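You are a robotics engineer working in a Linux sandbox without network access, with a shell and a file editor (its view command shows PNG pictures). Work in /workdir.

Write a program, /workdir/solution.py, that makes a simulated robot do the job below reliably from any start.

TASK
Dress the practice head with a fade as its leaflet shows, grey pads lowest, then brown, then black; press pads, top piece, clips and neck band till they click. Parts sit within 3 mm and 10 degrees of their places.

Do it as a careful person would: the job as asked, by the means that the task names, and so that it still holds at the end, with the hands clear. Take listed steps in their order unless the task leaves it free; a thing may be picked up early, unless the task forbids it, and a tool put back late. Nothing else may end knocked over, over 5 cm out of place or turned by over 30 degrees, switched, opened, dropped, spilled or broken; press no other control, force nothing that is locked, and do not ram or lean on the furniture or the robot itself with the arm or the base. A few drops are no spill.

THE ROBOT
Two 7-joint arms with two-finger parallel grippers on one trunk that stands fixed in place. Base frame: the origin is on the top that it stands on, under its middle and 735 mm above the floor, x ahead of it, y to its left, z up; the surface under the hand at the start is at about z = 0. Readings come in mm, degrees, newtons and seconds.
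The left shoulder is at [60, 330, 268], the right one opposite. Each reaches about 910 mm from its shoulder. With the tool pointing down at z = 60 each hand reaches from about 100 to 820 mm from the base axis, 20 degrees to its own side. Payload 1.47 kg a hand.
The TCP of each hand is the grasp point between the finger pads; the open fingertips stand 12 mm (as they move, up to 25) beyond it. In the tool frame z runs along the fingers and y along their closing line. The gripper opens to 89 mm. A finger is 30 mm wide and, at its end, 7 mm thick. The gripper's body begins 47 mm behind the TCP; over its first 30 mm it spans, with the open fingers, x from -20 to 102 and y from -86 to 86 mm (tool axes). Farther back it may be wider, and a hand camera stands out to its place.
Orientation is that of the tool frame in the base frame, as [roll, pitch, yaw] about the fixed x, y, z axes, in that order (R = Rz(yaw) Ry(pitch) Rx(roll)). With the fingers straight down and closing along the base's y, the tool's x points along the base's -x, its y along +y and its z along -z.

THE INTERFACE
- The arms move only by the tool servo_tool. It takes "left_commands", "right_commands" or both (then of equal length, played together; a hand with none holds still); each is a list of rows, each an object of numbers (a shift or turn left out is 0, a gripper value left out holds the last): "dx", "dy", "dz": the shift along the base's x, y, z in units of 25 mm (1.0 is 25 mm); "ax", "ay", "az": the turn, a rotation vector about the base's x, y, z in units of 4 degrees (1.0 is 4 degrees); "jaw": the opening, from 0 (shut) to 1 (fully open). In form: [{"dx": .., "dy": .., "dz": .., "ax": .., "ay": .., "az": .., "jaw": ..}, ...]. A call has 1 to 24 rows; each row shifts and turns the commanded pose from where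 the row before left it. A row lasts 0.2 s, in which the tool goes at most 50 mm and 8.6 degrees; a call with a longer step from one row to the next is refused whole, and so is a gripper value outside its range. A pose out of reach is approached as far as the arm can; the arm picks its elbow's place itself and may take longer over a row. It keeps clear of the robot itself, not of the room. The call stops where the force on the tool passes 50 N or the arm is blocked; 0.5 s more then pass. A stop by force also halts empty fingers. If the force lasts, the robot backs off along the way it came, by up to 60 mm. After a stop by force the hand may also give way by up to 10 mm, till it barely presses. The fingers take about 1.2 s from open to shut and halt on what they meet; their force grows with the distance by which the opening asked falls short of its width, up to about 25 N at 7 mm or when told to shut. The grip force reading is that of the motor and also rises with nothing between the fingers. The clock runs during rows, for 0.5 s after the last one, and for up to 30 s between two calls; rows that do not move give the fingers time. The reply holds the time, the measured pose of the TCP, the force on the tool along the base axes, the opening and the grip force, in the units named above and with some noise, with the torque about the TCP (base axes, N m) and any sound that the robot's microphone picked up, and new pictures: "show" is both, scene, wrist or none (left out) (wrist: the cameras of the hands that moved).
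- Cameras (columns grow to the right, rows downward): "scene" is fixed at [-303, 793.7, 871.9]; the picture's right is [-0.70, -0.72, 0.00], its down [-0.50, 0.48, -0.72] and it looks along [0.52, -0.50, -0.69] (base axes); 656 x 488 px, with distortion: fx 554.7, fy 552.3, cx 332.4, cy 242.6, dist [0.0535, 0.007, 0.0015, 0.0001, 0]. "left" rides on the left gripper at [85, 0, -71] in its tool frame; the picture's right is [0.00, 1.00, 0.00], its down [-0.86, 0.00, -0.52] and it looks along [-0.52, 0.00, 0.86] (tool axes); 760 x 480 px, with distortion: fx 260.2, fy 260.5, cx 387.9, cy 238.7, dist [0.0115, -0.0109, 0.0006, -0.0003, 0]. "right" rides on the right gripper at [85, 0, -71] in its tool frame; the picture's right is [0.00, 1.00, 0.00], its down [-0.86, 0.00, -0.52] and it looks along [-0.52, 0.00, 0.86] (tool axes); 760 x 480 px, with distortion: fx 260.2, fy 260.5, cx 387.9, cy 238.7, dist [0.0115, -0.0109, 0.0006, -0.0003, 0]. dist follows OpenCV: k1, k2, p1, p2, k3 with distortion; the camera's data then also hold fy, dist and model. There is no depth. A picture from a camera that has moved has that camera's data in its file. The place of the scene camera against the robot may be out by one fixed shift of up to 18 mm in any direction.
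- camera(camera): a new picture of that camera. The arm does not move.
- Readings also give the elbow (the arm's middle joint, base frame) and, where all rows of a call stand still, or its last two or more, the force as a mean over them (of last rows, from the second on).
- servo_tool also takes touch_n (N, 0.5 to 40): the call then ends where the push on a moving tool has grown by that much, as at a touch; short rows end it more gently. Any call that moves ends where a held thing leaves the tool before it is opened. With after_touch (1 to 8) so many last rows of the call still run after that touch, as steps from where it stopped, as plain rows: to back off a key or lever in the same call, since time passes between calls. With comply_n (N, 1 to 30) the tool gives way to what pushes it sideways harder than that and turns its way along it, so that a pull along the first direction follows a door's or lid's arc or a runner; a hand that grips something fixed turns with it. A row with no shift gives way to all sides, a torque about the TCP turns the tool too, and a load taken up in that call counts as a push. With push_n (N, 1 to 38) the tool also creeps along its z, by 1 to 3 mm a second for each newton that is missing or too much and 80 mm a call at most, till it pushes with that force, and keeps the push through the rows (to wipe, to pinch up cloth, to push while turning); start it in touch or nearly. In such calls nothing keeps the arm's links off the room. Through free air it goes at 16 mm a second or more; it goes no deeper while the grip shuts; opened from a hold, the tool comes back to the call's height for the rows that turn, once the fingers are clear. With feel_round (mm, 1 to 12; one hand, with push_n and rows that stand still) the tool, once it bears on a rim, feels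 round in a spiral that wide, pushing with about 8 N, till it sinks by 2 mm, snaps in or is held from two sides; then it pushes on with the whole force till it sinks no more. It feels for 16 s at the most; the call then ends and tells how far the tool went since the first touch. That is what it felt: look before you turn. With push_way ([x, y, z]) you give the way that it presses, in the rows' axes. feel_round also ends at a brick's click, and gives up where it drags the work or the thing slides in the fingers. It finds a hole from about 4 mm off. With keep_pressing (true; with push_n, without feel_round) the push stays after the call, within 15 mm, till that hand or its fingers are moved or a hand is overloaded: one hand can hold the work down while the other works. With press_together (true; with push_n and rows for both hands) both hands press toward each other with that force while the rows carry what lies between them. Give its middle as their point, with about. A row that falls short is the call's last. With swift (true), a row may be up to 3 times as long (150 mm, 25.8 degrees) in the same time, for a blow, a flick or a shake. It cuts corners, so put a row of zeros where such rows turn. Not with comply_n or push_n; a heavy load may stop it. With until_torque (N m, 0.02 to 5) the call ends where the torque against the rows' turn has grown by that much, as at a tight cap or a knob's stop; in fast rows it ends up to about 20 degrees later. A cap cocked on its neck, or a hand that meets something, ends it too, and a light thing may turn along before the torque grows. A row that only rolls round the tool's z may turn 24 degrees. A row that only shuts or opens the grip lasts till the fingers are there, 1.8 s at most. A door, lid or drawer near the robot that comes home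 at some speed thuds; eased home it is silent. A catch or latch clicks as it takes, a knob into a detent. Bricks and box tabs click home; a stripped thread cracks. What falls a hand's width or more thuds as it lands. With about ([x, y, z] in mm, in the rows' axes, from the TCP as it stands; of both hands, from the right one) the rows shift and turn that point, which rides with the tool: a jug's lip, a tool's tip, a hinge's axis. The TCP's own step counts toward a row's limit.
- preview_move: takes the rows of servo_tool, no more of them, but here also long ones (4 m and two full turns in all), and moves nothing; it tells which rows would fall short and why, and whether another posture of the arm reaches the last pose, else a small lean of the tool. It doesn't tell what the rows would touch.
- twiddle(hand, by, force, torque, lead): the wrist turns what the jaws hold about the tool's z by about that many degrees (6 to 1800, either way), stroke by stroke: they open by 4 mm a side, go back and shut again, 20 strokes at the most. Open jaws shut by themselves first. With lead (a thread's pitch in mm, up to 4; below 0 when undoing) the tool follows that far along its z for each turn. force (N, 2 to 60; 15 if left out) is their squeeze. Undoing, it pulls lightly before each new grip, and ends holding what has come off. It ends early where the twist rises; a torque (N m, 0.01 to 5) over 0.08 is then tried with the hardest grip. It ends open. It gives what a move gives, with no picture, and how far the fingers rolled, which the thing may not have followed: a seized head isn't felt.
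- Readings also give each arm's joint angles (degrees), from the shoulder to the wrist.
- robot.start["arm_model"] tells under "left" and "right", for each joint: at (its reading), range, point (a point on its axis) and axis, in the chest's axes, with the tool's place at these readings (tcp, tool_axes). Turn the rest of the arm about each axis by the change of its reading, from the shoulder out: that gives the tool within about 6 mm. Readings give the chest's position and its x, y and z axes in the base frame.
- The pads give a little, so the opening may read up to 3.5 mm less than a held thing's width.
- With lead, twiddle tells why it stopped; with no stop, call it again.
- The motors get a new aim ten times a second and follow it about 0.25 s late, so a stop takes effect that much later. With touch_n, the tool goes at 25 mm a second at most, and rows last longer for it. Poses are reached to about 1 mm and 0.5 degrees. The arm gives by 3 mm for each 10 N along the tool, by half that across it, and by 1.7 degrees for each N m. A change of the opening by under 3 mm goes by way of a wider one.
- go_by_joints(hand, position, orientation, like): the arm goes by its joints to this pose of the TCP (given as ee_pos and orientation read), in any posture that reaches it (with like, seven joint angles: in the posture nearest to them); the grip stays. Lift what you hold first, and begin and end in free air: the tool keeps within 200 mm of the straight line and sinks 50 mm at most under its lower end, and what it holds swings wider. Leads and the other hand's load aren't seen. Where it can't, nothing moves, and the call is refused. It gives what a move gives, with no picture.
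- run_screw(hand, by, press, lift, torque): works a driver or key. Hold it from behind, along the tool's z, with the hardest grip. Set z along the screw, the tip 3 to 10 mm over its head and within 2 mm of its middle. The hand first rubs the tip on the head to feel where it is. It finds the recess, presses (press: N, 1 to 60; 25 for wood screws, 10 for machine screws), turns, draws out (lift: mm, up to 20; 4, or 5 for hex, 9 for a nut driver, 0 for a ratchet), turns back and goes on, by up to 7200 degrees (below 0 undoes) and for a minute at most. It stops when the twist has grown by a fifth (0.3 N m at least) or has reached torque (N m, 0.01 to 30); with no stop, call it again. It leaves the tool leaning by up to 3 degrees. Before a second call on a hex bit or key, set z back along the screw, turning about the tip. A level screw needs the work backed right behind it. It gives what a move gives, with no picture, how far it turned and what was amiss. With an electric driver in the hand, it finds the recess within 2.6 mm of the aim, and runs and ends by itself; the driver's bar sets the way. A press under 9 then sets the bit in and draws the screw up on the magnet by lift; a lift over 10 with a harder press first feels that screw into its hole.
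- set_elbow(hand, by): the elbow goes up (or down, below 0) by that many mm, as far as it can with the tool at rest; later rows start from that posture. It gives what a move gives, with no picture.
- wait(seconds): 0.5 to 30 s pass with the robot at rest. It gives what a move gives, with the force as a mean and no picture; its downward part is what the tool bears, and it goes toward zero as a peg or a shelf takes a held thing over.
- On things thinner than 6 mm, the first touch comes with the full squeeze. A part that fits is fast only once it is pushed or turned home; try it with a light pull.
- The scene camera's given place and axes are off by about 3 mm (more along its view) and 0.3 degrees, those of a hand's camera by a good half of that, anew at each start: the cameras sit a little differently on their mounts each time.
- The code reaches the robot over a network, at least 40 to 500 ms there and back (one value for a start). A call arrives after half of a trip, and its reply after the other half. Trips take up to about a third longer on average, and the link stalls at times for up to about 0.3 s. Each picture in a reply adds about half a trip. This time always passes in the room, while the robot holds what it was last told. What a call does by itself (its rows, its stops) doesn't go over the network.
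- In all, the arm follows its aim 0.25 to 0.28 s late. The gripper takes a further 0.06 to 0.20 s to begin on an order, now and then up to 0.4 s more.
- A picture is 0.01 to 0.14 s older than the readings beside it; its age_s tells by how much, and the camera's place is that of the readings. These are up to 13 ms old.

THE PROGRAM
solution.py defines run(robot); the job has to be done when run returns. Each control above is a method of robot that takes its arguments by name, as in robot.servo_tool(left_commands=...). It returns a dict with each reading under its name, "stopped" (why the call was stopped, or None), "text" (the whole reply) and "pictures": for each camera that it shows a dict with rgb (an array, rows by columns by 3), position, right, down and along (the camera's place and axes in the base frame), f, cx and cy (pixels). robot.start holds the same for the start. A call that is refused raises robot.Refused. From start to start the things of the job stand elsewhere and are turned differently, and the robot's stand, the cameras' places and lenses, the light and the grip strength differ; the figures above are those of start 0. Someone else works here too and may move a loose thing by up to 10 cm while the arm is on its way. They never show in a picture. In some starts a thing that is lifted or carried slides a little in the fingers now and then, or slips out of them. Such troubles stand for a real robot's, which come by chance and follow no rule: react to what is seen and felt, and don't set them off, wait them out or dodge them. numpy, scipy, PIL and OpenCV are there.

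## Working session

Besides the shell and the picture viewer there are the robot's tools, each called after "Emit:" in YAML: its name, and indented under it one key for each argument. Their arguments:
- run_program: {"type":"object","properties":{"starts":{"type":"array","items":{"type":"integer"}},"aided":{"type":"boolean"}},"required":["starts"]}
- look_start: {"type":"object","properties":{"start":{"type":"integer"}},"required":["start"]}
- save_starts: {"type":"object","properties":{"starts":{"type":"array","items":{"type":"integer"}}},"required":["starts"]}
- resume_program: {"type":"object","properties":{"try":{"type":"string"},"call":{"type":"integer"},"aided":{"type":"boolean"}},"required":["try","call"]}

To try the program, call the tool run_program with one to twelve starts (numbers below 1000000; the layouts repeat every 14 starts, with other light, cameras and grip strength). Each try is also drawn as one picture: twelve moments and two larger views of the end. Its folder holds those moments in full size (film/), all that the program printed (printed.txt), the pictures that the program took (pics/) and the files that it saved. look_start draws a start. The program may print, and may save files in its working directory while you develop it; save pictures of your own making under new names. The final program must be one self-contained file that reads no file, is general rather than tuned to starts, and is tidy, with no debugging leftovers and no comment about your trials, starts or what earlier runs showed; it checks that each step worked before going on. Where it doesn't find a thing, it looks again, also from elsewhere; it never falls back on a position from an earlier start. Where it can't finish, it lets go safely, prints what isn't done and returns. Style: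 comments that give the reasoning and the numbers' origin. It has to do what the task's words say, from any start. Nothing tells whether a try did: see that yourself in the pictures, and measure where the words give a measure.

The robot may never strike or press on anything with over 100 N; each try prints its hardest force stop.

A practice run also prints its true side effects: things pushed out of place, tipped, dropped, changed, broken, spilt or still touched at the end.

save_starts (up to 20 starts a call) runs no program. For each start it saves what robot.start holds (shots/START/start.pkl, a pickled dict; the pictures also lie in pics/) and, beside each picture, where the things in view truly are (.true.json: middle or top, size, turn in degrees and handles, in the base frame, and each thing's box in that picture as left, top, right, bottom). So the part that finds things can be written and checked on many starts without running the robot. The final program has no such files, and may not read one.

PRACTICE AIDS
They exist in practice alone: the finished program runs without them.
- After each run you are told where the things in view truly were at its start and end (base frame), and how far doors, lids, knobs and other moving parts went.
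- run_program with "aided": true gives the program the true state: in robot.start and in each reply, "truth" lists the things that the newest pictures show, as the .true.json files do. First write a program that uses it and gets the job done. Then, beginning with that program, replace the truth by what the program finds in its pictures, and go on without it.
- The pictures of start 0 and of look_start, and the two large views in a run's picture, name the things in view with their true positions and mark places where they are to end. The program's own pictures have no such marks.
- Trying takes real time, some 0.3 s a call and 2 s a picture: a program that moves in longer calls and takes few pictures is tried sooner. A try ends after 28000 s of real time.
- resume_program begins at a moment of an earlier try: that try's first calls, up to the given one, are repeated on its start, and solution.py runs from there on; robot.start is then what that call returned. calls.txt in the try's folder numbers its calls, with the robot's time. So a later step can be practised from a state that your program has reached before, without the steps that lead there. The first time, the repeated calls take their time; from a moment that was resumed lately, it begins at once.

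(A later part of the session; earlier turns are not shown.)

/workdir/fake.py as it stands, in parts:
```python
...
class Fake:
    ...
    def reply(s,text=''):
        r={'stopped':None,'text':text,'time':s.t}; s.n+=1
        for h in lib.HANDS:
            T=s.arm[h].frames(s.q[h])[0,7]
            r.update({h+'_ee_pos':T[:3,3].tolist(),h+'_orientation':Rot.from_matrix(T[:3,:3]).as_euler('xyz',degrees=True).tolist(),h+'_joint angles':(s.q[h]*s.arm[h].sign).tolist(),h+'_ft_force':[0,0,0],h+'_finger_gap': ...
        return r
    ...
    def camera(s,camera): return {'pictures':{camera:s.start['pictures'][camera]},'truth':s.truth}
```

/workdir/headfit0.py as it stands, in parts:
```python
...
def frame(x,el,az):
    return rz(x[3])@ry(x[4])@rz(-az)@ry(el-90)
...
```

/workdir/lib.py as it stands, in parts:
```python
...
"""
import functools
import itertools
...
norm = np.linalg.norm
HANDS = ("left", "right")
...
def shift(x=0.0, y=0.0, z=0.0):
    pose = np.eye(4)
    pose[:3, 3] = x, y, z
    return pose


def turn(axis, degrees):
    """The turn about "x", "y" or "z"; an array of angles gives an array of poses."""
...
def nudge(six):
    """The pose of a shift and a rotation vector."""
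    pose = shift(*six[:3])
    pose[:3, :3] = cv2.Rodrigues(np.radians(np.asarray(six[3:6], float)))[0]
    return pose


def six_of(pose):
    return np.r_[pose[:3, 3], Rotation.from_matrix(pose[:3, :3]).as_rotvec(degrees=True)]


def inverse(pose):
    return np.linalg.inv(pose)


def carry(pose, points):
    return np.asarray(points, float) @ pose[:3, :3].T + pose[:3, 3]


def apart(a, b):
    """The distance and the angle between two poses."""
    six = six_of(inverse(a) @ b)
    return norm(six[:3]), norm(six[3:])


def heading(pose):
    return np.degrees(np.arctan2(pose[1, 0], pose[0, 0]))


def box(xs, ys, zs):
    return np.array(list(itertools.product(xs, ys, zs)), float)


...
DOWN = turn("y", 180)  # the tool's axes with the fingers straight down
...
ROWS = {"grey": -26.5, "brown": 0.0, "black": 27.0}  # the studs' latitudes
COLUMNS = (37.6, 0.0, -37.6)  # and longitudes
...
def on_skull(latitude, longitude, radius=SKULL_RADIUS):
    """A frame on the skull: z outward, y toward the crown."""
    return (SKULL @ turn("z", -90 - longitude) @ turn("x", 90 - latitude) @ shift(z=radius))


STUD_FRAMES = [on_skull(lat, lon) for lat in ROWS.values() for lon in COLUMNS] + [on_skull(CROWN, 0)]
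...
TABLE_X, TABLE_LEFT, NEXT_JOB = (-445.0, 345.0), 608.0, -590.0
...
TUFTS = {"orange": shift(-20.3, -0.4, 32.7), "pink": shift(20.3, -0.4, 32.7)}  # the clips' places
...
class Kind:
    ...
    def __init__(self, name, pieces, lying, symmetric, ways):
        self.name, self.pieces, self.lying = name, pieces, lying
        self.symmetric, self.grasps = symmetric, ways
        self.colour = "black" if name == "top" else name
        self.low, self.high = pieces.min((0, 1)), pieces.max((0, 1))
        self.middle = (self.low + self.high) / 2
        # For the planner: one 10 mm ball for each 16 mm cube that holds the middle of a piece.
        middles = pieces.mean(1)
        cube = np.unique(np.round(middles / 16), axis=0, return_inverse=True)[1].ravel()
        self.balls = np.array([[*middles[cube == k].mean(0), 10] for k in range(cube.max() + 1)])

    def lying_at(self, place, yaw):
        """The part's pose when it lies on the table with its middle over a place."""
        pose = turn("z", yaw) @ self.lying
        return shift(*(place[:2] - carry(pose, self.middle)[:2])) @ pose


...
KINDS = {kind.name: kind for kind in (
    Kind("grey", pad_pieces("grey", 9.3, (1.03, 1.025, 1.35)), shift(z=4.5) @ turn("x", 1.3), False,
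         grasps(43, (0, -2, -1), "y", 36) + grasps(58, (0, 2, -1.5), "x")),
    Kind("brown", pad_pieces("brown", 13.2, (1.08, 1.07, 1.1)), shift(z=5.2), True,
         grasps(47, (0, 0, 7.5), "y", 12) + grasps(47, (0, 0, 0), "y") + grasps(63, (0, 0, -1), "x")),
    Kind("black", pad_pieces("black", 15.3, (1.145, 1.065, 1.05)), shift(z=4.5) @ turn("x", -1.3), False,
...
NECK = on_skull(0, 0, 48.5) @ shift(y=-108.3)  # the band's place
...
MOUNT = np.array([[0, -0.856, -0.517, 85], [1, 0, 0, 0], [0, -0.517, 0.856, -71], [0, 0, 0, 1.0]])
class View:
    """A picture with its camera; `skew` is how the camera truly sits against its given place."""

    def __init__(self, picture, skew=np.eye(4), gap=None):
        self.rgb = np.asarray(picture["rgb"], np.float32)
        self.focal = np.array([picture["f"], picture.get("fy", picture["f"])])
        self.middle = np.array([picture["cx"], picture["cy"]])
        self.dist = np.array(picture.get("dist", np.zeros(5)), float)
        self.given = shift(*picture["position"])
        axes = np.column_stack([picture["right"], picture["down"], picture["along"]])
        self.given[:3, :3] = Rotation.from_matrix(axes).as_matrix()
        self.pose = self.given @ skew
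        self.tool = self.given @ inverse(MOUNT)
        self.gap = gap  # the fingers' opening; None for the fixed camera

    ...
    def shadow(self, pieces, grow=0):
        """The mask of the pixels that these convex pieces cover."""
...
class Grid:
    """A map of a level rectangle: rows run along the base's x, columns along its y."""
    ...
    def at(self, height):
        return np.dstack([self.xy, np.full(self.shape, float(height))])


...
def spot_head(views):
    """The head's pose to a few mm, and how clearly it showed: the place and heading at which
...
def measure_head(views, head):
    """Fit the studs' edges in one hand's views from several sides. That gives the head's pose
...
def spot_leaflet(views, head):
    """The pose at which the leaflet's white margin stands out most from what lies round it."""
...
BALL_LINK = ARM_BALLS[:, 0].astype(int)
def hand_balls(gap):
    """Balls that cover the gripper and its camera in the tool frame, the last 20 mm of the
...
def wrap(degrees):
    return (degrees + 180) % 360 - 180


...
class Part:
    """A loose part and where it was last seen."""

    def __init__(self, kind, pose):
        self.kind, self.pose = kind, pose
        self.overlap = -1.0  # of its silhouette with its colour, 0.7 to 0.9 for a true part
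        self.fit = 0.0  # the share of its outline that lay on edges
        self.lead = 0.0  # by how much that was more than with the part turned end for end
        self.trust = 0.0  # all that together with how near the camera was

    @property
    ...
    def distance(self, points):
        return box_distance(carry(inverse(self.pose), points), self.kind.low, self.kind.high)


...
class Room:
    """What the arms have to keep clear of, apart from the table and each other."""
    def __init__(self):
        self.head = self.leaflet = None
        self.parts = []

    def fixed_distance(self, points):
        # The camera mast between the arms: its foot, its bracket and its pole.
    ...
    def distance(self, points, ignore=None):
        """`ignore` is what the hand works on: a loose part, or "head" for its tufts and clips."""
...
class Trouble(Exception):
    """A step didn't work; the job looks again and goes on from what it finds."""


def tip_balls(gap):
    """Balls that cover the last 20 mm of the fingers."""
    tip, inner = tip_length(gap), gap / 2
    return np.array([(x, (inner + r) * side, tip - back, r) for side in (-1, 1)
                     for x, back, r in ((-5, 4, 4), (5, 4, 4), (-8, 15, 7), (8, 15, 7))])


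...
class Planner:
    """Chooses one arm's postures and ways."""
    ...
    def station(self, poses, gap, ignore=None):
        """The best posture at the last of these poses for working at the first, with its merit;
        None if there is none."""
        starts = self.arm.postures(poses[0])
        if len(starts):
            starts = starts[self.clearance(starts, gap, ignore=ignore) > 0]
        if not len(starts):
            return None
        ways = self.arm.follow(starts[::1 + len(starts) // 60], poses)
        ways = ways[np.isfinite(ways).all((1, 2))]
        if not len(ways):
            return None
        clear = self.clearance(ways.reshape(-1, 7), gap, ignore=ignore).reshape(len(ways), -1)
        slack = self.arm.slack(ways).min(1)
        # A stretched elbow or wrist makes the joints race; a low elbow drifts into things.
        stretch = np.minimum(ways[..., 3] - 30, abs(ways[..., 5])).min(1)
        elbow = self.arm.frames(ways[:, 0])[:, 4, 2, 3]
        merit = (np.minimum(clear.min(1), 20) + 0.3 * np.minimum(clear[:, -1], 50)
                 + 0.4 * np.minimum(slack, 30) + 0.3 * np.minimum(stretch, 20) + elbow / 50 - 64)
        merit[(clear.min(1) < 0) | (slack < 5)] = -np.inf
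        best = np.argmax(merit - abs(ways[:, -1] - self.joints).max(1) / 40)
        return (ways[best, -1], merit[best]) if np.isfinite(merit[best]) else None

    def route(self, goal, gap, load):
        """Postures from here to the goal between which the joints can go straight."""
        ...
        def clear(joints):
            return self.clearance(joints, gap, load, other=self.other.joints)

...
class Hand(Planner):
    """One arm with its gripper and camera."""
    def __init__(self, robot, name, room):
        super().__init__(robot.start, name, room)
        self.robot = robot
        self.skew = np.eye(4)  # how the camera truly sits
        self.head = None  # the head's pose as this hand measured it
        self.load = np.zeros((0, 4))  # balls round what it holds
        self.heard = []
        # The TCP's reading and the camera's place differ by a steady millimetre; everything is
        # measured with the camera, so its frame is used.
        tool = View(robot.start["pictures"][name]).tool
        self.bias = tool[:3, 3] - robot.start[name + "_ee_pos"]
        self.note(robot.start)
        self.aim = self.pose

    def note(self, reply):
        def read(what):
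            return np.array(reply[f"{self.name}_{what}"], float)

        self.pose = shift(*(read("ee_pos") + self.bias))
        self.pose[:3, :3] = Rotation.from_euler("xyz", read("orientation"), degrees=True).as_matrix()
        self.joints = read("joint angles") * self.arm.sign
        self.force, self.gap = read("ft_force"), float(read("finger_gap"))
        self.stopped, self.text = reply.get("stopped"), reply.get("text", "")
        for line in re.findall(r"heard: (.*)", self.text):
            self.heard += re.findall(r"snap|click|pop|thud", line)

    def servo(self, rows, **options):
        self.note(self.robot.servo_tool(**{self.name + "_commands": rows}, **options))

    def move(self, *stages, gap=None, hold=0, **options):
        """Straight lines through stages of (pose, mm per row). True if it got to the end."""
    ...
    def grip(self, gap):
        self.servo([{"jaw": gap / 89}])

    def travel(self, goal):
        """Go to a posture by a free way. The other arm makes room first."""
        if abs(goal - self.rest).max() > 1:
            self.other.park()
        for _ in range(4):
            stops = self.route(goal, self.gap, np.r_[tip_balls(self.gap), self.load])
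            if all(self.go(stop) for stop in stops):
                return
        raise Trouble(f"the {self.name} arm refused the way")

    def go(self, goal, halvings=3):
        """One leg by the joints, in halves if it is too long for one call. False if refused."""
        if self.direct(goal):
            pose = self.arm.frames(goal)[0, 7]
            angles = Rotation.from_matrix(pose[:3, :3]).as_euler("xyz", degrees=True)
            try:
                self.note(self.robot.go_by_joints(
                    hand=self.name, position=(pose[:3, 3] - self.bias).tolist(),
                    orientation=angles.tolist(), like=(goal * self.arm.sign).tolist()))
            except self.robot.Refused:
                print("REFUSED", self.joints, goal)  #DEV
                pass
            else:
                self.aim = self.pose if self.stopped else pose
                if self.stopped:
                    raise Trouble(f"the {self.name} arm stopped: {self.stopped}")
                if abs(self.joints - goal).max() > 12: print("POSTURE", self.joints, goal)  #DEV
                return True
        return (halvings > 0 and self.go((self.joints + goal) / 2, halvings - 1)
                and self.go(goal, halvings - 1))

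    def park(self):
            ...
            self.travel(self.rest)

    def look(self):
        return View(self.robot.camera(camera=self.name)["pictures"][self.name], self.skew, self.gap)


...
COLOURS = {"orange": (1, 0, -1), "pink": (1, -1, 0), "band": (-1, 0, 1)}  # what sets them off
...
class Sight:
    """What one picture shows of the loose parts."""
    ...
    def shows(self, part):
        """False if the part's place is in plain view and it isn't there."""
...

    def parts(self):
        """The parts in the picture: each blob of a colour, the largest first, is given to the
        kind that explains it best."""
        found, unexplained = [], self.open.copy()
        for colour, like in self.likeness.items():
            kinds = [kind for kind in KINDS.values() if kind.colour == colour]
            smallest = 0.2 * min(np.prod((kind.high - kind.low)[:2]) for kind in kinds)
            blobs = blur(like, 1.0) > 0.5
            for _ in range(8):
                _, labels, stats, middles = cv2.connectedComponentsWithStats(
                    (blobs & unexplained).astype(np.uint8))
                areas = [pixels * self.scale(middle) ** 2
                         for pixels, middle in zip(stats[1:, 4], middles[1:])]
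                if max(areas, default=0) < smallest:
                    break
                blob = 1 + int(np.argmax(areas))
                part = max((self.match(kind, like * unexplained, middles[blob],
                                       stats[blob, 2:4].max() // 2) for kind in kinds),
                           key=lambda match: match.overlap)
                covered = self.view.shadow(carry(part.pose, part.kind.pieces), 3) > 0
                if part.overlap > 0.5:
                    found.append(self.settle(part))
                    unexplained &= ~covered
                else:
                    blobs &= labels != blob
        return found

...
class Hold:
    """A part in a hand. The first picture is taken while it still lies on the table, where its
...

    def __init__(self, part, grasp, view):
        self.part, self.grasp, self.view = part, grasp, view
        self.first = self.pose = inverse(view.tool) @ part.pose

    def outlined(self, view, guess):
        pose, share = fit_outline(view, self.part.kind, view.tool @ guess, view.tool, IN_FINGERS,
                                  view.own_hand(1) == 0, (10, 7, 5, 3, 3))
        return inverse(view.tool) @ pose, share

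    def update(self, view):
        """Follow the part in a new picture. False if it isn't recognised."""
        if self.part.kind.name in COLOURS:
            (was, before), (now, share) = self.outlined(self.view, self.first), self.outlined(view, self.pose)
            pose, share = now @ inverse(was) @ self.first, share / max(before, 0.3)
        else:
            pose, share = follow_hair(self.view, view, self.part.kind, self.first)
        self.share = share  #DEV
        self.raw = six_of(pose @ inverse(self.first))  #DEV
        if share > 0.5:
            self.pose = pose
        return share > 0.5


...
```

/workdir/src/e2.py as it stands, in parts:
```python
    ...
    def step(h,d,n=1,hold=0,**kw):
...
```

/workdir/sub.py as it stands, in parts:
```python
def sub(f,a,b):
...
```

View /workdir/v/a.jpg

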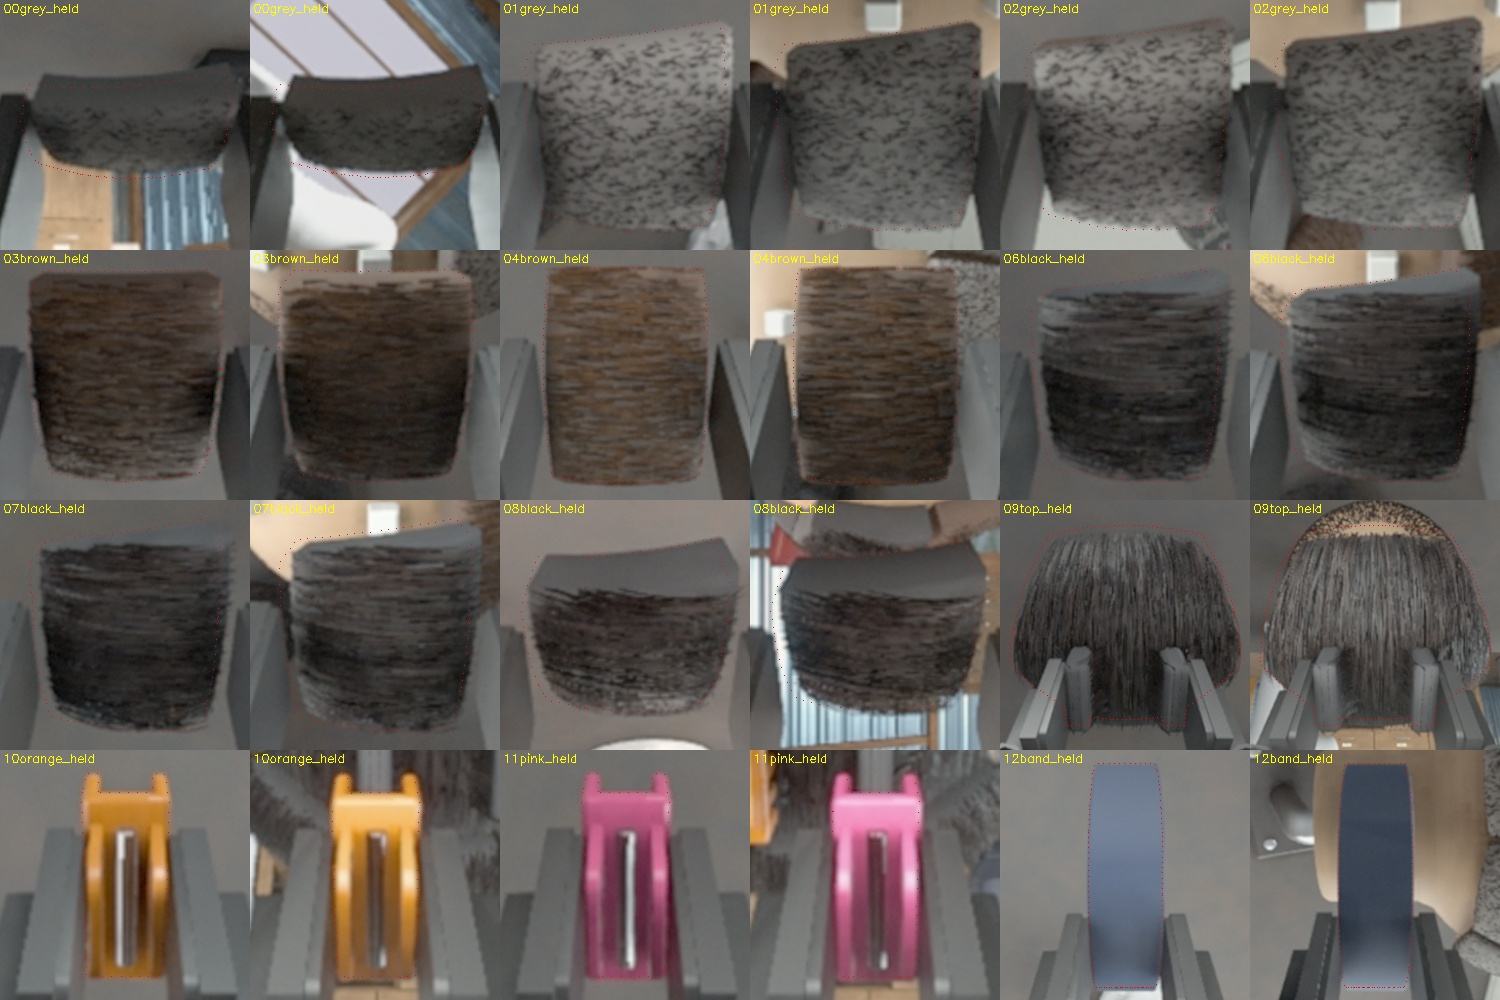

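```bash
cd /workdir && cat > prog/80_plan.py <<'EOF'


# ------------------------------------------------------------------------------ choosing grasps

LIFT = 90.0  # from a part on the table back to where the approach to it begins
STAND_OFF = 60.0  # likewise from its place on the head


def line_of(pose, way, length):
    """Poses along a straight line from a pose."""
    return [shift(*np.multiply(way, d)) @ pose for d in np.linspace(0, length, 5)]


def gaze(target, distance, yaw, pitch):
    """The tool pose whose camera looks at a target; at a pitch of 31 it looks straight down."""
    axes = turn("z", yaw) @ turn("y", pitch) @ DOWN
    return shift(*(target - carry(axes @ MOUNT, [0, 0, distance]))) @ axes


def table_station(hand, part, tool, opening):
    """Where the arm stands to take or put down a part with this tool pose, as Planner.station."""
    poses = line_of(tool, -tool[:3, 2], LIFT)
    spare = min((hand.room.distance(np.array([carry(pose, balls[:, :3]) for pose in passed]), part)
                 - balls[:, 3]).min()
                for balls, passed in ((tip_balls(opening), poses),
                                      (part.kind.balls_at(inverse(tool) @ part.pose), poses[1:])))
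    found = hand.station(poses, opening, part) if spare > -2 else None
    return found and Station(found.joints, found.merit + 2 * min(spare - 5, 0))


def head_station(hand, seat, held, gap):
    """Where the arm stands to press on a part that lies at `held` in the tool frame."""
    seat = hand.head @ seat
    return hand.station(line_of(seat @ inverse(held), seat[:3, 2], STAND_OFF), gap + 8, "head")


def mountings(hands, kind, seat):
    """The hands and grasps with which a part can be pressed on, each with its merit."""
    stations = ((hand, grasp, head_station(hand, seat, inverse(grasp.tool), grasp.width))
                for hand in hands for grasp in kind.grasps if grasp.mounts)
    return [(station.merit, hand, grasp) for hand, grasp, station in stations if station]


Pick = collections.namedtuple("Pick", "merit hand grasp part pose joints")


def best_pick(ways, parts, least=-np.inf):
    """The best way to take one of these parts with one of these hands and grasps, or None."""
    best = None
    for merit, hand, grasp in sorted(ways, key=lambda way: 0.6 * abs(way[2].lean) - way[0]):
        for part in parts:
            # A part that this hand has already measured is preferred, so the choice settles.
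            bound = merit - 0.6 * abs(grasp.lean) - 8 * (part.measured_by is not hand)
            for end in (0, 180) if part.kind.symmetric else (0,):
                pose = part.pose @ turn("z", end)
                station = bound > least and table_station(hand, part, pose @ grasp.tool, grasp.opening)
                if station and bound + station.merit > least:
                    least = bound + station.merit
                    best = Pick(least, hand, grasp, part, pose, station.joints)
    return best


def free_spots(room):
    """Places on the table where a part can be put down, the roomiest first."""
    spots = Grid((180, -450), (560, 650), 20).at(15).reshape(-1, 3)
    x, y, _ = carry(inverse(room.head), spots).T
    columns = norm(abs(spots[:, :2]) - [60, 330], axis=1) - 130  # an arm can't work at its foot
    space = np.min([room.distance(spots), room.distance(spots + [0, 0, 130]) - 40, columns,
                    TABLE_LEFT - y - 40, y - NEXT_JOB - 40], 0)
    # Spots between the arms come first, as both can reach them.
    merit = np.where(space > 60, np.minimum(space, 110) - abs(spots[:, 1]) / 15, -np.inf)
    while np.isfinite(merit.max()):
        spot = spots[merit.argmax()]
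        merit[norm(spots - spot, axis=1) < 70] = -np.inf
        yield spot
EOF
cat > prog/85_handle.py <<'EOF'


# ------------------------------------------------------------------------------ handling a part

def pick_up(pick):
    """Take a part from the table, unless it has been moved since it was measured."""
    hand, grasp, part = pick.hand, pick.grasp, pick.part
    tool = pick.pose @ grasp.tool
    hand.travel(pick.joints)
    try:
        hand.move((tool @ shift(z=-50), 20), gap=grasp.opening, hold=2)
        if not Sight(hand.look(), hand.room).confirms(part):
            raise Trouble(f"the {part.kind.title} is no longer where it was")
        if not hand.move((tool @ shift(z=-6), 5), (tool, 2), touch_n=6):
            if apart(hand.pose, tool)[0] > 2:
                raise Trouble(f"the fingers met something on their way to the {part.kind.title}")
        hand.grip(0)
        if abs(hand.gap - grasp.width) > 4:
            raise Trouble(f"the fingers didn't close on the {part.kind.title}")
        # The closing fingers have brought the part into their middle and square to them.
        held = inverse(grasp.tool)
        held = nudge(six_of(inverse(hand.pose) @ tool) * [1, 0, 1, 0, 1, 0]) @ held
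        hand.hold = Hold(part.kind, grasp, held, hand.look())
        hand.room.parts.remove(part)
    except Trouble:
        part.measured_by = None
        hand.grip(grasp.opening)
        raise
    finally:
        hand.back_off((tool @ shift(z=-LIFT), 15))
    hand.check_hold()


def put_down(hand, pose, joints):
    """Set the held part on the table at this pose."""
    hand.travel(joints)
    hold = hand.hold
    hold.update(hand.look())
    tool = pose @ inverse(hold.pose)
    try:
        hand.move((tool @ shift(z=-LIFT), 20), (tool @ shift(z=-55), 20))
        hand.move((tool @ shift(z=-6), 5), (tool @ shift(z=2), 1.5), touch_n=3)
        hand.check_hold()
        if apart(hand.pose, tool)[0] > 8:
            raise Trouble(f"something lies where the {hold.kind.title} was to go")
        hand.let_go(hold.grasp.opening)
        hand.room.parts.append(Part(hold.kind, pose, trust=1.0))
    finally:
        hand.back_off((tool @ shift(z=-LIFT), 15))


def press_on(hand, seat):
    """Press the held part on till it snaps, and let go of it. If it doesn't, it stays in the hand."""
    hold, normal = hand.hold, seat[:3, 2]

    def over(height):
        return seat @ shift(z=height) @ inverse(hold.pose)

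    def resistance():
        return (hand.force - idle) @ normal

    # A stud first touches its socket's rim 8 mm before it is home; a clip's teeth are 13 mm long
    # and the band's ends spread over the neck from 35 mm.
    near = 22 if hold.kind.name in TUFTS else 12
    hand.heard.clear()
    try:
        hand.move((over(STAND_OFF), 15), (over(near + 6), 15), (over(near), 2), hold=1)
        hand.check_hold()
        hold.update(hand.look())
        idle = hand.force
        st(hand, seat, "near")  #DEV
        hand.move((over(near - 1), 1.2), (over(-2), 1.2), touch_n=4)
        st(hand, seat, "touch")  #DEV
        # The socket's chamfer leads the stud in with some 5 N; more means it stands on the rim.
        for _ in range(8):
            if "snap" in hand.heard or resistance() > 10:
                break
            hand.move((shift(*-1.2 * normal) @ hand.aim, 2), hold=2)
            st(hand, seat, "step")  #DEV
        if "snap" not in hand.heard:
            hand.check_hold()
            hand.feel_round(-normal)
            st(hand, seat, "feel")  #DEV
        if hand.heard[-1:] != ["snap"]:
            raise Trouble(f"the {hold.kind.title} didn't snap on")
        hand.let_go(hand.gap + 9)
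    finally:
        hand.back_off((shift(*15 * normal) @ hand.pose, 5), (over(STAND_OFF), 15))
    if hand.heard[-1] != "snap":
        raise Trouble(f"the {hold.kind.title} came off again")
EOF
cat > prog/90_job.py <<'EOF'


# ------------------------------------------------------------------------------------- the job

# The leaflet's steps in their order, each with the part's place in the head's frame. A row is
# filled from one side to the other, so that no pad has to go in between two others.
STEPS = ([(KINDS[colour], on_skull(row, column)) for colour, row in ROWS.items() for column in COLUMNS]
         + [(KINDS["top"], STUD_FRAMES[-1])]
         + [(KINDS[colour], STUD_FRAMES[-1] @ tuft) for colour, tuft in TUFTS.items()]
         + [(KINDS["band"], NECK)])


class Job:
    def __init__(self, robot):
        self.robot, self.room = robot, Room()
        self.hands = left, right = [Hand(robot, name, self.room) for name in HANDS]
        left.other, right.other = right, left
        self.steps = list(STEPS)  # those still to do
        self.setbacks = 0  # in the present step

    def survey(self):
        """Find the head, the leaflet and the loose parts, and learn how the cameras sit."""
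        views = [hand.view_of(self.robot.start) for hand in self.hands]
        self.room.head, _ = spot_head(views)
        self.room.leaflet = spot_leaflet(views, self.room.head)
        for hand in self.hands:
            views += self.calibrate(hand)
        self.room.head = self.hands[0].head
        self.room.leaflet = spot_leaflet(views, self.room.head)
        for view in views:
            self.take_in(view)
        print("head", six_of(self.room.head), "leaflet", six_of(self.room.leaflet), "parts", len(self.room.parts))  #DEV

    def calibrate(self, hand):
        """Look at the studs from all round. Gives the views."""
        target = carry(self.room.head, [0, 0, 205])
        way = hand.arm.base[:3, 3] - target
        views = []
        for yaw, pitch in ((-100, 0), (-20, 31), (30, -5), (110, 0)):
            yaw += np.degrees(np.arctan2(way[1], way[0]))
            station = hand.station([gaze(target, 260, yaw, pitch)], hand.gap)
            if station:
                hand.travel(station.joints)
                views.append(hand.look())
        hand.head, hand.skew, share = measure_head(views, self.room.head)
        print(hand.name, len(views), six_of(hand.head), six_of(hand.skew), round(share, 2))  #DEV
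        return views

    def take_in(self, view):
        """Bring the list of loose parts up to date with a picture. Gives those newly entered."""
        sight, entered = Sight(view, self.room), []
        parts = [part for part in self.room.parts if sight.shows(part)]
        for new in sight.parts():
            rivals = [old for old in parts if min(old.distance(new.place), new.distance(old.place)) < 5]
            if all(new.trust > old.trust and not old.measured_by for old in rivals):
                parts = [old for old in parts if old not in rivals] + [new]
                entered.append(new)
        self.room.parts = parts
        return entered

    def candidates(self, kind):
        """The loose parts of a kind: no more of them than are still to be put on."""
        parts = sorted((part for part in self.room.parts if part.kind is kind), key=lambda p: -p.trust)
        return parts[:sum(step[0] is kind for step in self.steps)]

    def look_at(self, hand, target, distance, yaw):
        """Look at a place on the table from as straight above as its surroundings allow, with the
        hand turned as near to `yaw` as it can be. None if this hand can't."""
        corners = target + box((-22, 22), (-22, 22), [5])
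        for pitch, swing in itertools.product((22, 0, -15), (0, 45, -45, 90, -90, 135, -135, 180)):
            pose = gaze(target, distance, yaw + swing, pitch)
            lines = np.linspace(corners, (pose @ MOUNT)[:3, 3], 30)[3:]
            station = self.room.fixed_distance(lines).min() > 8 and hand.station([pose], hand.gap)
            if station and station.merit > -25:
                hand.travel(station.joints)
                return hand.look()
        return None

    def measure(self, pick):
        """Find a part's exact pose from nearby, with the hand that is to take it."""
        # After each setback the look comes from another side.
        yaw = heading(pick.pose @ pick.grasp.tool) + 180 + 70 * self.setbacks
        view = self.look_at(pick.hand, pick.part.place, 200, yaw)
        if view is None:
            pick.hand.travel(pick.joints)
            view = pick.hand.look()
        self.room.parts.remove(pick.part)
        for part in self.take_in(view):
            if part.kind is pick.part.kind and norm(part.place - pick.part.place) < 60:
                print("  seen", part.place, "%.0f ov %.2f fit %.2f lead %.2f" % (heading(part.pose), part.overlap, part.fit, part.lead), "moved %.0f %.0f" % apart(part.pose, pick.part.pose), dev_error(view, part))  #DEV
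                if part.overlap > 0.6 and part.lead > 0.05:
                    part.measured_by = pick.hand
                    return
        raise Trouble(f"the {pick.part.kind.title} didn't show clearly where it was expected")

    def search(self, kind):
        """Look over the table, stretch by stretch, till a part of this kind shows."""
        places = carry(self.room.head, box((-230, -10, 210), range(-440, 560, 190), [10]))
        for place in sorted(places, key=lambda place: norm(place - self.room.lost_at)):
            for hand in sorted(self.hands, key=lambda hand: norm(hand.arm.base[:3, 3] - place)):
                view = self.look_at(hand, place, 330, 180)
                if view:
                    self.take_in(view)
                    break
            if self.candidates(kind):
                return
        raise GiveUp(f"no {kind.title} is to be seen")

    def set_aside(self, hand, ways=None):
        """Put the held part on the table, if possible so that one of `ways` can take it up."""
        hold, best = hand.hold, None
        for spot in itertools.islice(free_spots(self.room), 10):
            for yaw in range(0, 360, 45):
                part = Part(hold.kind, hold.kind.lying_at(spot, yaw))
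                station = table_station(hand, part, part.pose @ inverse(hold.pose), hold.grasp.opening)
                if station and (not best or station.merit > best[0]):
                    again = ways and best_pick(ways, [part], -100)
                    merit = station.merit + (again.merit - max(way[0] for way in ways) if again else -100 * bool(ways))
                    if not best or merit > best[0]:
                        best = (merit, part.pose, station.joints)
            if best and best[0] > -25:
                break
        if not best:
            raise GiveUp(f"there is no room to put down the {hold.kind.title}")
        print("  aside", best[0].round(), six_of(best[1]))  #DEV
        put_down(hand, *best[1:])

    def mount(self, hand, seat):
        """Carry the held part to its place and press it on."""
        hold = hand.hold
        for _ in range(3):
            planned = hold.pose
            station = head_station(hand, seat, planned, hand.gap)
            if not station:
                break
            hand.travel(station.joints)
            hold.update(hand.look())
            if max(apart(planned, hold.pose)) < 4:  # else the station may no longer do
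                return press_on(hand, hand.head @ seat)
        raise Trouble(f"the {hold.kind.title} has slid too far in the fingers")

    def attempt(self, kind, seat, ways):
        """Take the next action toward getting a part on. True once it is on."""
        for hand in self.hands:
            if hand.hold:
                self.set_aside(hand, ways)
        if not self.candidates(kind):
            self.search(kind)
        parts = self.candidates(kind)
        # A part that no hand can both take and press on is first moved to a better place.
        direct = best_pick(ways, parts)
        pick = direct or best_pick([(0, hand, grasp) for hand in self.hands for grasp in kind.grasps], parts)
        if not pick:
            self.room.parts.remove(parts[-1])
            raise Trouble(f"no hand can get at the {kind.title}")
        print(kind.name, pick.hand.name, "direct" if direct else "RELAY", "lean", pick.grasp.lean, "merit %.0f" % pick.merit, pick.part.place, "t", pick.hand.time)  #DEV
        if pick.part.measured_by is not pick.hand:
            self.measure(pick)
            return False
        pick_up(pick)
        if direct:
            self.mount(pick.hand, seat)
        return bool(direct)

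    def dress(self):
        while self.steps:
            kind, seat = self.steps[0]
            ways, self.setbacks = mountings(self.hands, kind, seat), 0
            for _ in range(30):
                try:
                    if self.attempt(kind, seat, ways):
                        break
                except Trouble as trouble:
                    self.setbacks += 1
                    print(f"Setback: {trouble}.")
                    if self.setbacks > 6: raise GiveUp("dev")  #DEV
            else:
                raise GiveUp(f"the {kind.title} couldn't be put on")
            self.steps.pop(0)

    def finish(self):
        """Put down whatever is still held and take the hands away."""
        for hand in sorted(self.hands, key=lambda hand: not hand.hold):
            try:
                if hand.hold:
                    self.set_aside(hand)
                hand.park()
            except (Trouble, GiveUp) as trouble:
                print(f"The {hand.name} hand stays where it is: {trouble}.")


def run(robot):
    robot = Recorder(robot)  #DEV
    job = Job(robot)
    robot.job = job  #DEV
    try:
        job.survey()
        job.dress()
    except (Trouble, GiveUp) as trouble:
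        print(f"Stopping: {trouble}.")
    job.finish()
    if job.steps:
        print("Not put on:", ", ".join(kind.title for kind, _ in job.steps) + ".")
    else:
        print("The head is dressed.")
EOF
python3 - <<'EOF'
from sub import sub
f='prog/70_hand.py'
sub(f,'''    """A step didn't work; the job looks again and goes on from what it finds."""
''','''    """A step didn't work; the job looks again and goes on from what it finds."""


class GiveUp(Exception):
    """The job can't be finished."""


Station = collections.namedtuple("Station", "joints merit")  # a merit of 0 leaves nothing to wish
''')
sub(f,'''        """The best posture at the last of these poses for working at the first, with its merit;
        None if there is none."""''','''        """The best posture at the last of these poses for working at the first, or None."""''')
sub(f,'''+ elbow / 50 - 64)''','''+ elbow / 50 - 64
                 - 4 * (ways[:, 0, 5] < 0))''')
sub(f,'return (ways[best, -1], merit[best]) if','return Station(ways[best, -1], merit[best]) if')
sub(f,'''        self.load = np.zeros((0, 4))  # balls round what it holds
''','''        self.hold = None  # what it holds
''')
sub(f,'''        self.stopped, self.text = reply''','''        self.time = reply.get("time")  #DEV
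        self.stopped, self.text = reply''')
sub(f,'''        self.servo([{"jaw": gap / 89}])
''','''        self.servo([{"jaw": min(gap / 89, 1.0)}])

    def let_go(self, gap):
        self.grip(gap)
        self.hold = None

    def check_hold(self):
        """Shut fingers close further once their part has slipped out."""
        if self.hold and self.gap < self.hold.grasp.width - 8:
            title, self.room.lost_at = self.hold.kind.title, self.pose[:3, 3]
            self.let_go(60)
            raise Trouble(f"the {title} slipped out of the fingers")

    def back_off(self, *stages):
        """A move into free air, taken up again if it is stopped."""
        if not self.move(*stages):
            self.move(stages[-1])

    def feel_round(self, way):
        """Press gently and circle till the part finds its seat."""
        self.servo([{"dx": 0.0}] * 3, push_n=12, feel_round=5, push_way=way.tolist())
        self.aim = self.pose
''')
sub(f,'''            stops = self.route(goal, self.gap, np.r_[tip_balls(self.gap), self.load])
            if all(self.go(stop) for stop in stops):''','''            load = tip_balls(self.gap)
            if self.hold:
                load = np.r_[load, self.hold.kind.balls_at(self.hold.pose)]
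            if all(self.go(stop) for stop in self.route(goal, self.gap, load)):''')
sub(f,'''                if self.stopped:
                    raise Trouble(f"the {self.name} arm stopped''','''                self.check_hold()
                if self.stopped:
                    raise Trouble(f"the {self.name} arm stopped''')
sub(f,'''                print("REFUSED", self.joints, goal)  #DEV
''','')
sub(f,'''        return View(self.robot.camera(camera=self.name)["pictures"][self.name], self.skew, self.gap)''','''        return self.view_of(self.robot.camera(camera=self.name))

    def view_of(self, reply):
        """This hand's picture in a reply, with balls round what it may show of the arms."""
        own, other = (hand.arm.balls(hand.joints, hand_balls(hand.gap)) for hand in (self, self.other))
        arms = np.r_[np.c_[own[0][0], own[1]][:np.sum(BALL_LINK < 6)], np.c_[other[0][0], other[1]]]
        view = View(reply["pictures"][self.name], self.skew, self.gap, arms)  #DEV
        return self.robot.keep(self, view, reply)  #DEV
        return View(reply["pictures"][self.name], self.skew, self.gap, arms)''')
f='prog/30_camera.py'
sub(f,'skew=np.eye(4), gap=None):','skew=np.eye(4), gap=None, arms=None):')
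sub(f,'''        self.gap = gap  # the fingers' opening; None for the fixed camera''','''        self.gap, self.arms = gap, arms  # the fingers' opening, and balls round the arms''')
sub('prog/10_geometry.py','import functools','import collections\nimport functools')
f='prog/65_room.py'
sub(f,'def __init__(self, kind, pose):','def __init__(self, kind, pose, trust=0.0):')
sub(f,'''        self.trust = 0.0  # all that together with how near the camera was
''','''        self.trust = trust  # all that together with how near the camera was
        self.measured_by = None  # the hand that has had a close look at it
''')
sub(f,'''        self.parts = []
''','''        self.parts = []
        self.lost_at = np.array([350.0, 0, 0])  # where a search begins
''')
f='prog/25_parts.py'
sub(f,'''        self.colour = "black" if name == "top" else name
''','''        self.colour = "black" if name == "top" else name
        self.title = {"top": "top piece", "band": "neck band"}.get(
            name, name + (" pad" if name in ROWS else " clip"))
''')
sub(f,'''    def lying_at(self''','''    def balls_at(self, pose):
        return np.c_[carry(pose, self.balls[:, :3]), self.balls[:, 3]]

    def lying_at(self''')
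f='prog/78_held.py'
sub(f,'''    def __init__(self, part, grasp, view):
        self.part, self.grasp, self.view = part, grasp, view
        self.first = self.pose = inverse(view.tool) @ part.pose''','''    def __init__(self, kind, grasp, pose, view):
        self.kind, self.grasp, self.view = kind, grasp, view
        self.first = self.pose = pose  # in the tool frame''')
s=open(f).read().replace('self.part.kind','self.kind').replace('''        self.share = share  #DEV
        self.raw = six_of(pose @ inverse(self.first))  #DEV
        if share > 0.5:
''','''        self.share, self.raw = share, six_of(inverse(self.first) @ pose)  #DEV
        if share < 0.6 or max(apart(pose, self.pose)) > 1.5: print("  slid", self.raw, round(share, 2), view.tag)  #DEV
        if share > 0.5 and max(apart(pose, self.pose)) > 1.5:
''');open(f,'w').write(s)
sub('prog/75_table.py','''    def parts(self):''','''    def confirms(self, part):
        """Whether a part that was measured still fills its silhouette and little round it."""
        pieces, like = carry(part.pose, part.kind.pieces), self.likeness[part.kind.colour]
        if part.kind.name not in COLOURS:  # seen at a slant, hair shines and loses its colour
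            like = sum(self.likeness[colour] for colour in ROWS)
        seen = (self.view.shadow(pieces) > 0) & self.open
        if seen.any() and like[seen].mean() < 0.8: print("  confirm", round(like[seen].mean(), 2), self.view.tag)  #DEV
        return not seen.any() or like[seen].mean() > 0.65

    def parts(self):''')
EOF
cat > src/rec.py <<'EOF'


import pickle,sys,time
np.set_printoptions(precision=1,suppress=True,linewidth=200)
NAMES={'stubble pad':'grey','short hair pad':'brown','long hair pad':'black','top hair piece':'top','orange claw clip':'orange','pink claw clip':'pink','neck band':'band'}
CENTRE={'grey':(0,-1.9,2.4),'brown':(0,0,4.6),'black':(0,1.9,7),'top':(0,17.4,4.6),'orange':(0,0,1.7),'pink':(0,0,1.7),'band':(0,0,-23.6)}
_print=print
def print(*a):
    with open('trace.txt','a') as f: _print(*a,file=f)
    if str(a[0]).startswith(('Setback','Stopping','Not put','The ','CRASH')): _print(*a)
def dev_error(view,p):
    T=[t for t in (view.truth or []) if NAMES.get(t['name'])==p.kind.name]
    if not T: return ''
    c=carry(p.pose,CENTRE[p.kind.name]); t=min(T,key=lambda t:norm(t['centre']-c))
    return 'ERR %s %.0f'%(((c-t['centre'])@p.pose[:3,:3])[:2],wrap(heading(p.pose)-t['yaw']))
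def st(h,seat,tag):
    if not h.hold: return
    e=six_of(inverse(seat)@h.pose@h.hold.pose)
    print(f'    {tag} p={e[:3]} F={h.force@seat[:3,:3]} gap={h.gap}',h.heard)
class Recorder:
    def __init__(s,robot): s.robot=robot; s.start=robot.start; s.Refused=robot.Refused; s.log=[]; s.n=0
    def __getattr__(s,name):
        def call(**kw):
            r=getattr(s.robot,name)(**kw); s.n+=1
            ex=' | '.join(x[:200] for x in r.get('text','').split('\n') if x and not x.startswith(('left_','right_','chest','time','left joints','right joints')) and 'changed by as much as was asked' not in x and x!='heard: snap')
            if ex and name!='camera': print('    #',s.n,name,ex[:400])
            return r
        return call
    def keep(s,hand,view,reply):
        P=dict(reply['pictures'][hand.name]); f=sys._getframe(2); names=[]
        while f and len(names)<3: names.append(f.f_code.co_name); f=f.f_back
        tag='%03d_%s'%(s.n,names[2] if names[1]=='look_at' else names[1] if s.n else hand.name); room=hand.room
        P.update(name=tag,hand=hand.name,truth=reply.get('truth'),gap=hand.gap,skew=hand.skew,head=room.head,own_head=hand.head,leaflet=room.leaflet,arms=view.arms,parts=[(p.kind.name,p.pose) for p in room.parts],step=len(STEPS)-len(s.job.steps),hold=hand.hold and (hand.hold.kind.name,hand.hold.first,hand.hold.pose,hand.hold.view.tag),joints=[h.joints for h in s.job.hands])
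        cv2.imwrite(tag+'.png',P.pop('rgb')[...,::-1]); s.log.append(P); pickle.dump(s.log,open('log.pkl','wb')); view.truth=reply.get('truth'); view.tag=tag
        return view
_run=run
def run(robot):
    try: _run(robot)
    except Exception:
        import traceback; print('CRASH',traceback.format_exc()[-1200:])
EOF
cat > build.sh <<'EOF'
cat prog/*.py > devlib.py
cat devlib.py src/rec.py > dev_solution.py
grep -v '#DEV' devlib.py > lib.py
EOF
sh build.sh; cp dev_solution.py solution.py; python3 -c "import solution, lib"; python3 -m pyflakes lib.py 2>/dev/null | head
```

```text
(no output)
```

Emit:
run_program:
  starts: [0]
  aided: true

```text
start 0: the program ran to its end; ended at 742 s after 417 calls; force stops 0; side effects: none; picture: runs/010_start0/film.png
truly, at the start (base frame, mm): stubble pad middle [247.0, 390.0, 7.0], turned 170.0 degrees; stubble pad middle [187.0, 598.0, 7.0], turned -143.0 degrees; stubble pad middle [451.0, -234.0, 7.0], turned -28.0 degrees; short hair pad middle [271.0, 251.0, 10.0], turned 158.0 degrees; short hair pad middle [364.0, 538.0, 10.0], turned 25.0 degrees; short hair pad middle [373.0, -22.0, 10.0], turned -154.0 degrees; long hair pad middle [134.0, 475.0, 11.0], turned -55.0 degrees; long hair pad middle [335.0, 421.0, 11.0], turned -106.0 degrees; long hair pad middle [122.0, -56.0, 11.0], turned -84.0 degrees; top hair piece middle [493.0, 365.0, 24.0], turned -105.0 degrees; orange claw clip middle [351.0, -125.0, 15.0], turned 6.0 degrees; pink claw clip middle [214.0, 34.0, 15.0], turned -72.0 degrees; neck band middle [256.0, -229.0, 28.0], turned 18.0 degrees; practice head leaflet middle [601.0, -138.0, 133.0], turned -90.0 degrees
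truly, at the end (base frame, mm): short hair pad middle [348.0, 88.0, 203.0], turned 107.0 degrees; short hair pad middle [340.0, 145.0, 221.0], turned -90.0 degrees; long hair pad middle [386.0, 145.0, 230.0], turned -89.0 degrees; long hair pad middle [392.0, 197.0, 213.0], turned -105.0 degrees; long hair pad middle [379.0, 141.0, 249.0], turned -91.0 degrees; top hair piece middle [493.0, 365.0, 24.0], turned -105.0 degrees; orange claw clip middle [351.0, -125.0, 15.0], turned 6.0 degrees; neck band middle [256.0, -229.0, 28.0], turned 18.0 degrees
Setback: the black pad didn't snap on.
Setback: the black pad came off again.
Setback: the fingers didn't close on the black pad.
Setback: the fingers didn't close on the black pad.
Setback: the black pad slipped out of the fingers.
Stopping: no black pad is to be seen.
Not put on: black pad, top piece, orange clip, pink clip, neck band.
```

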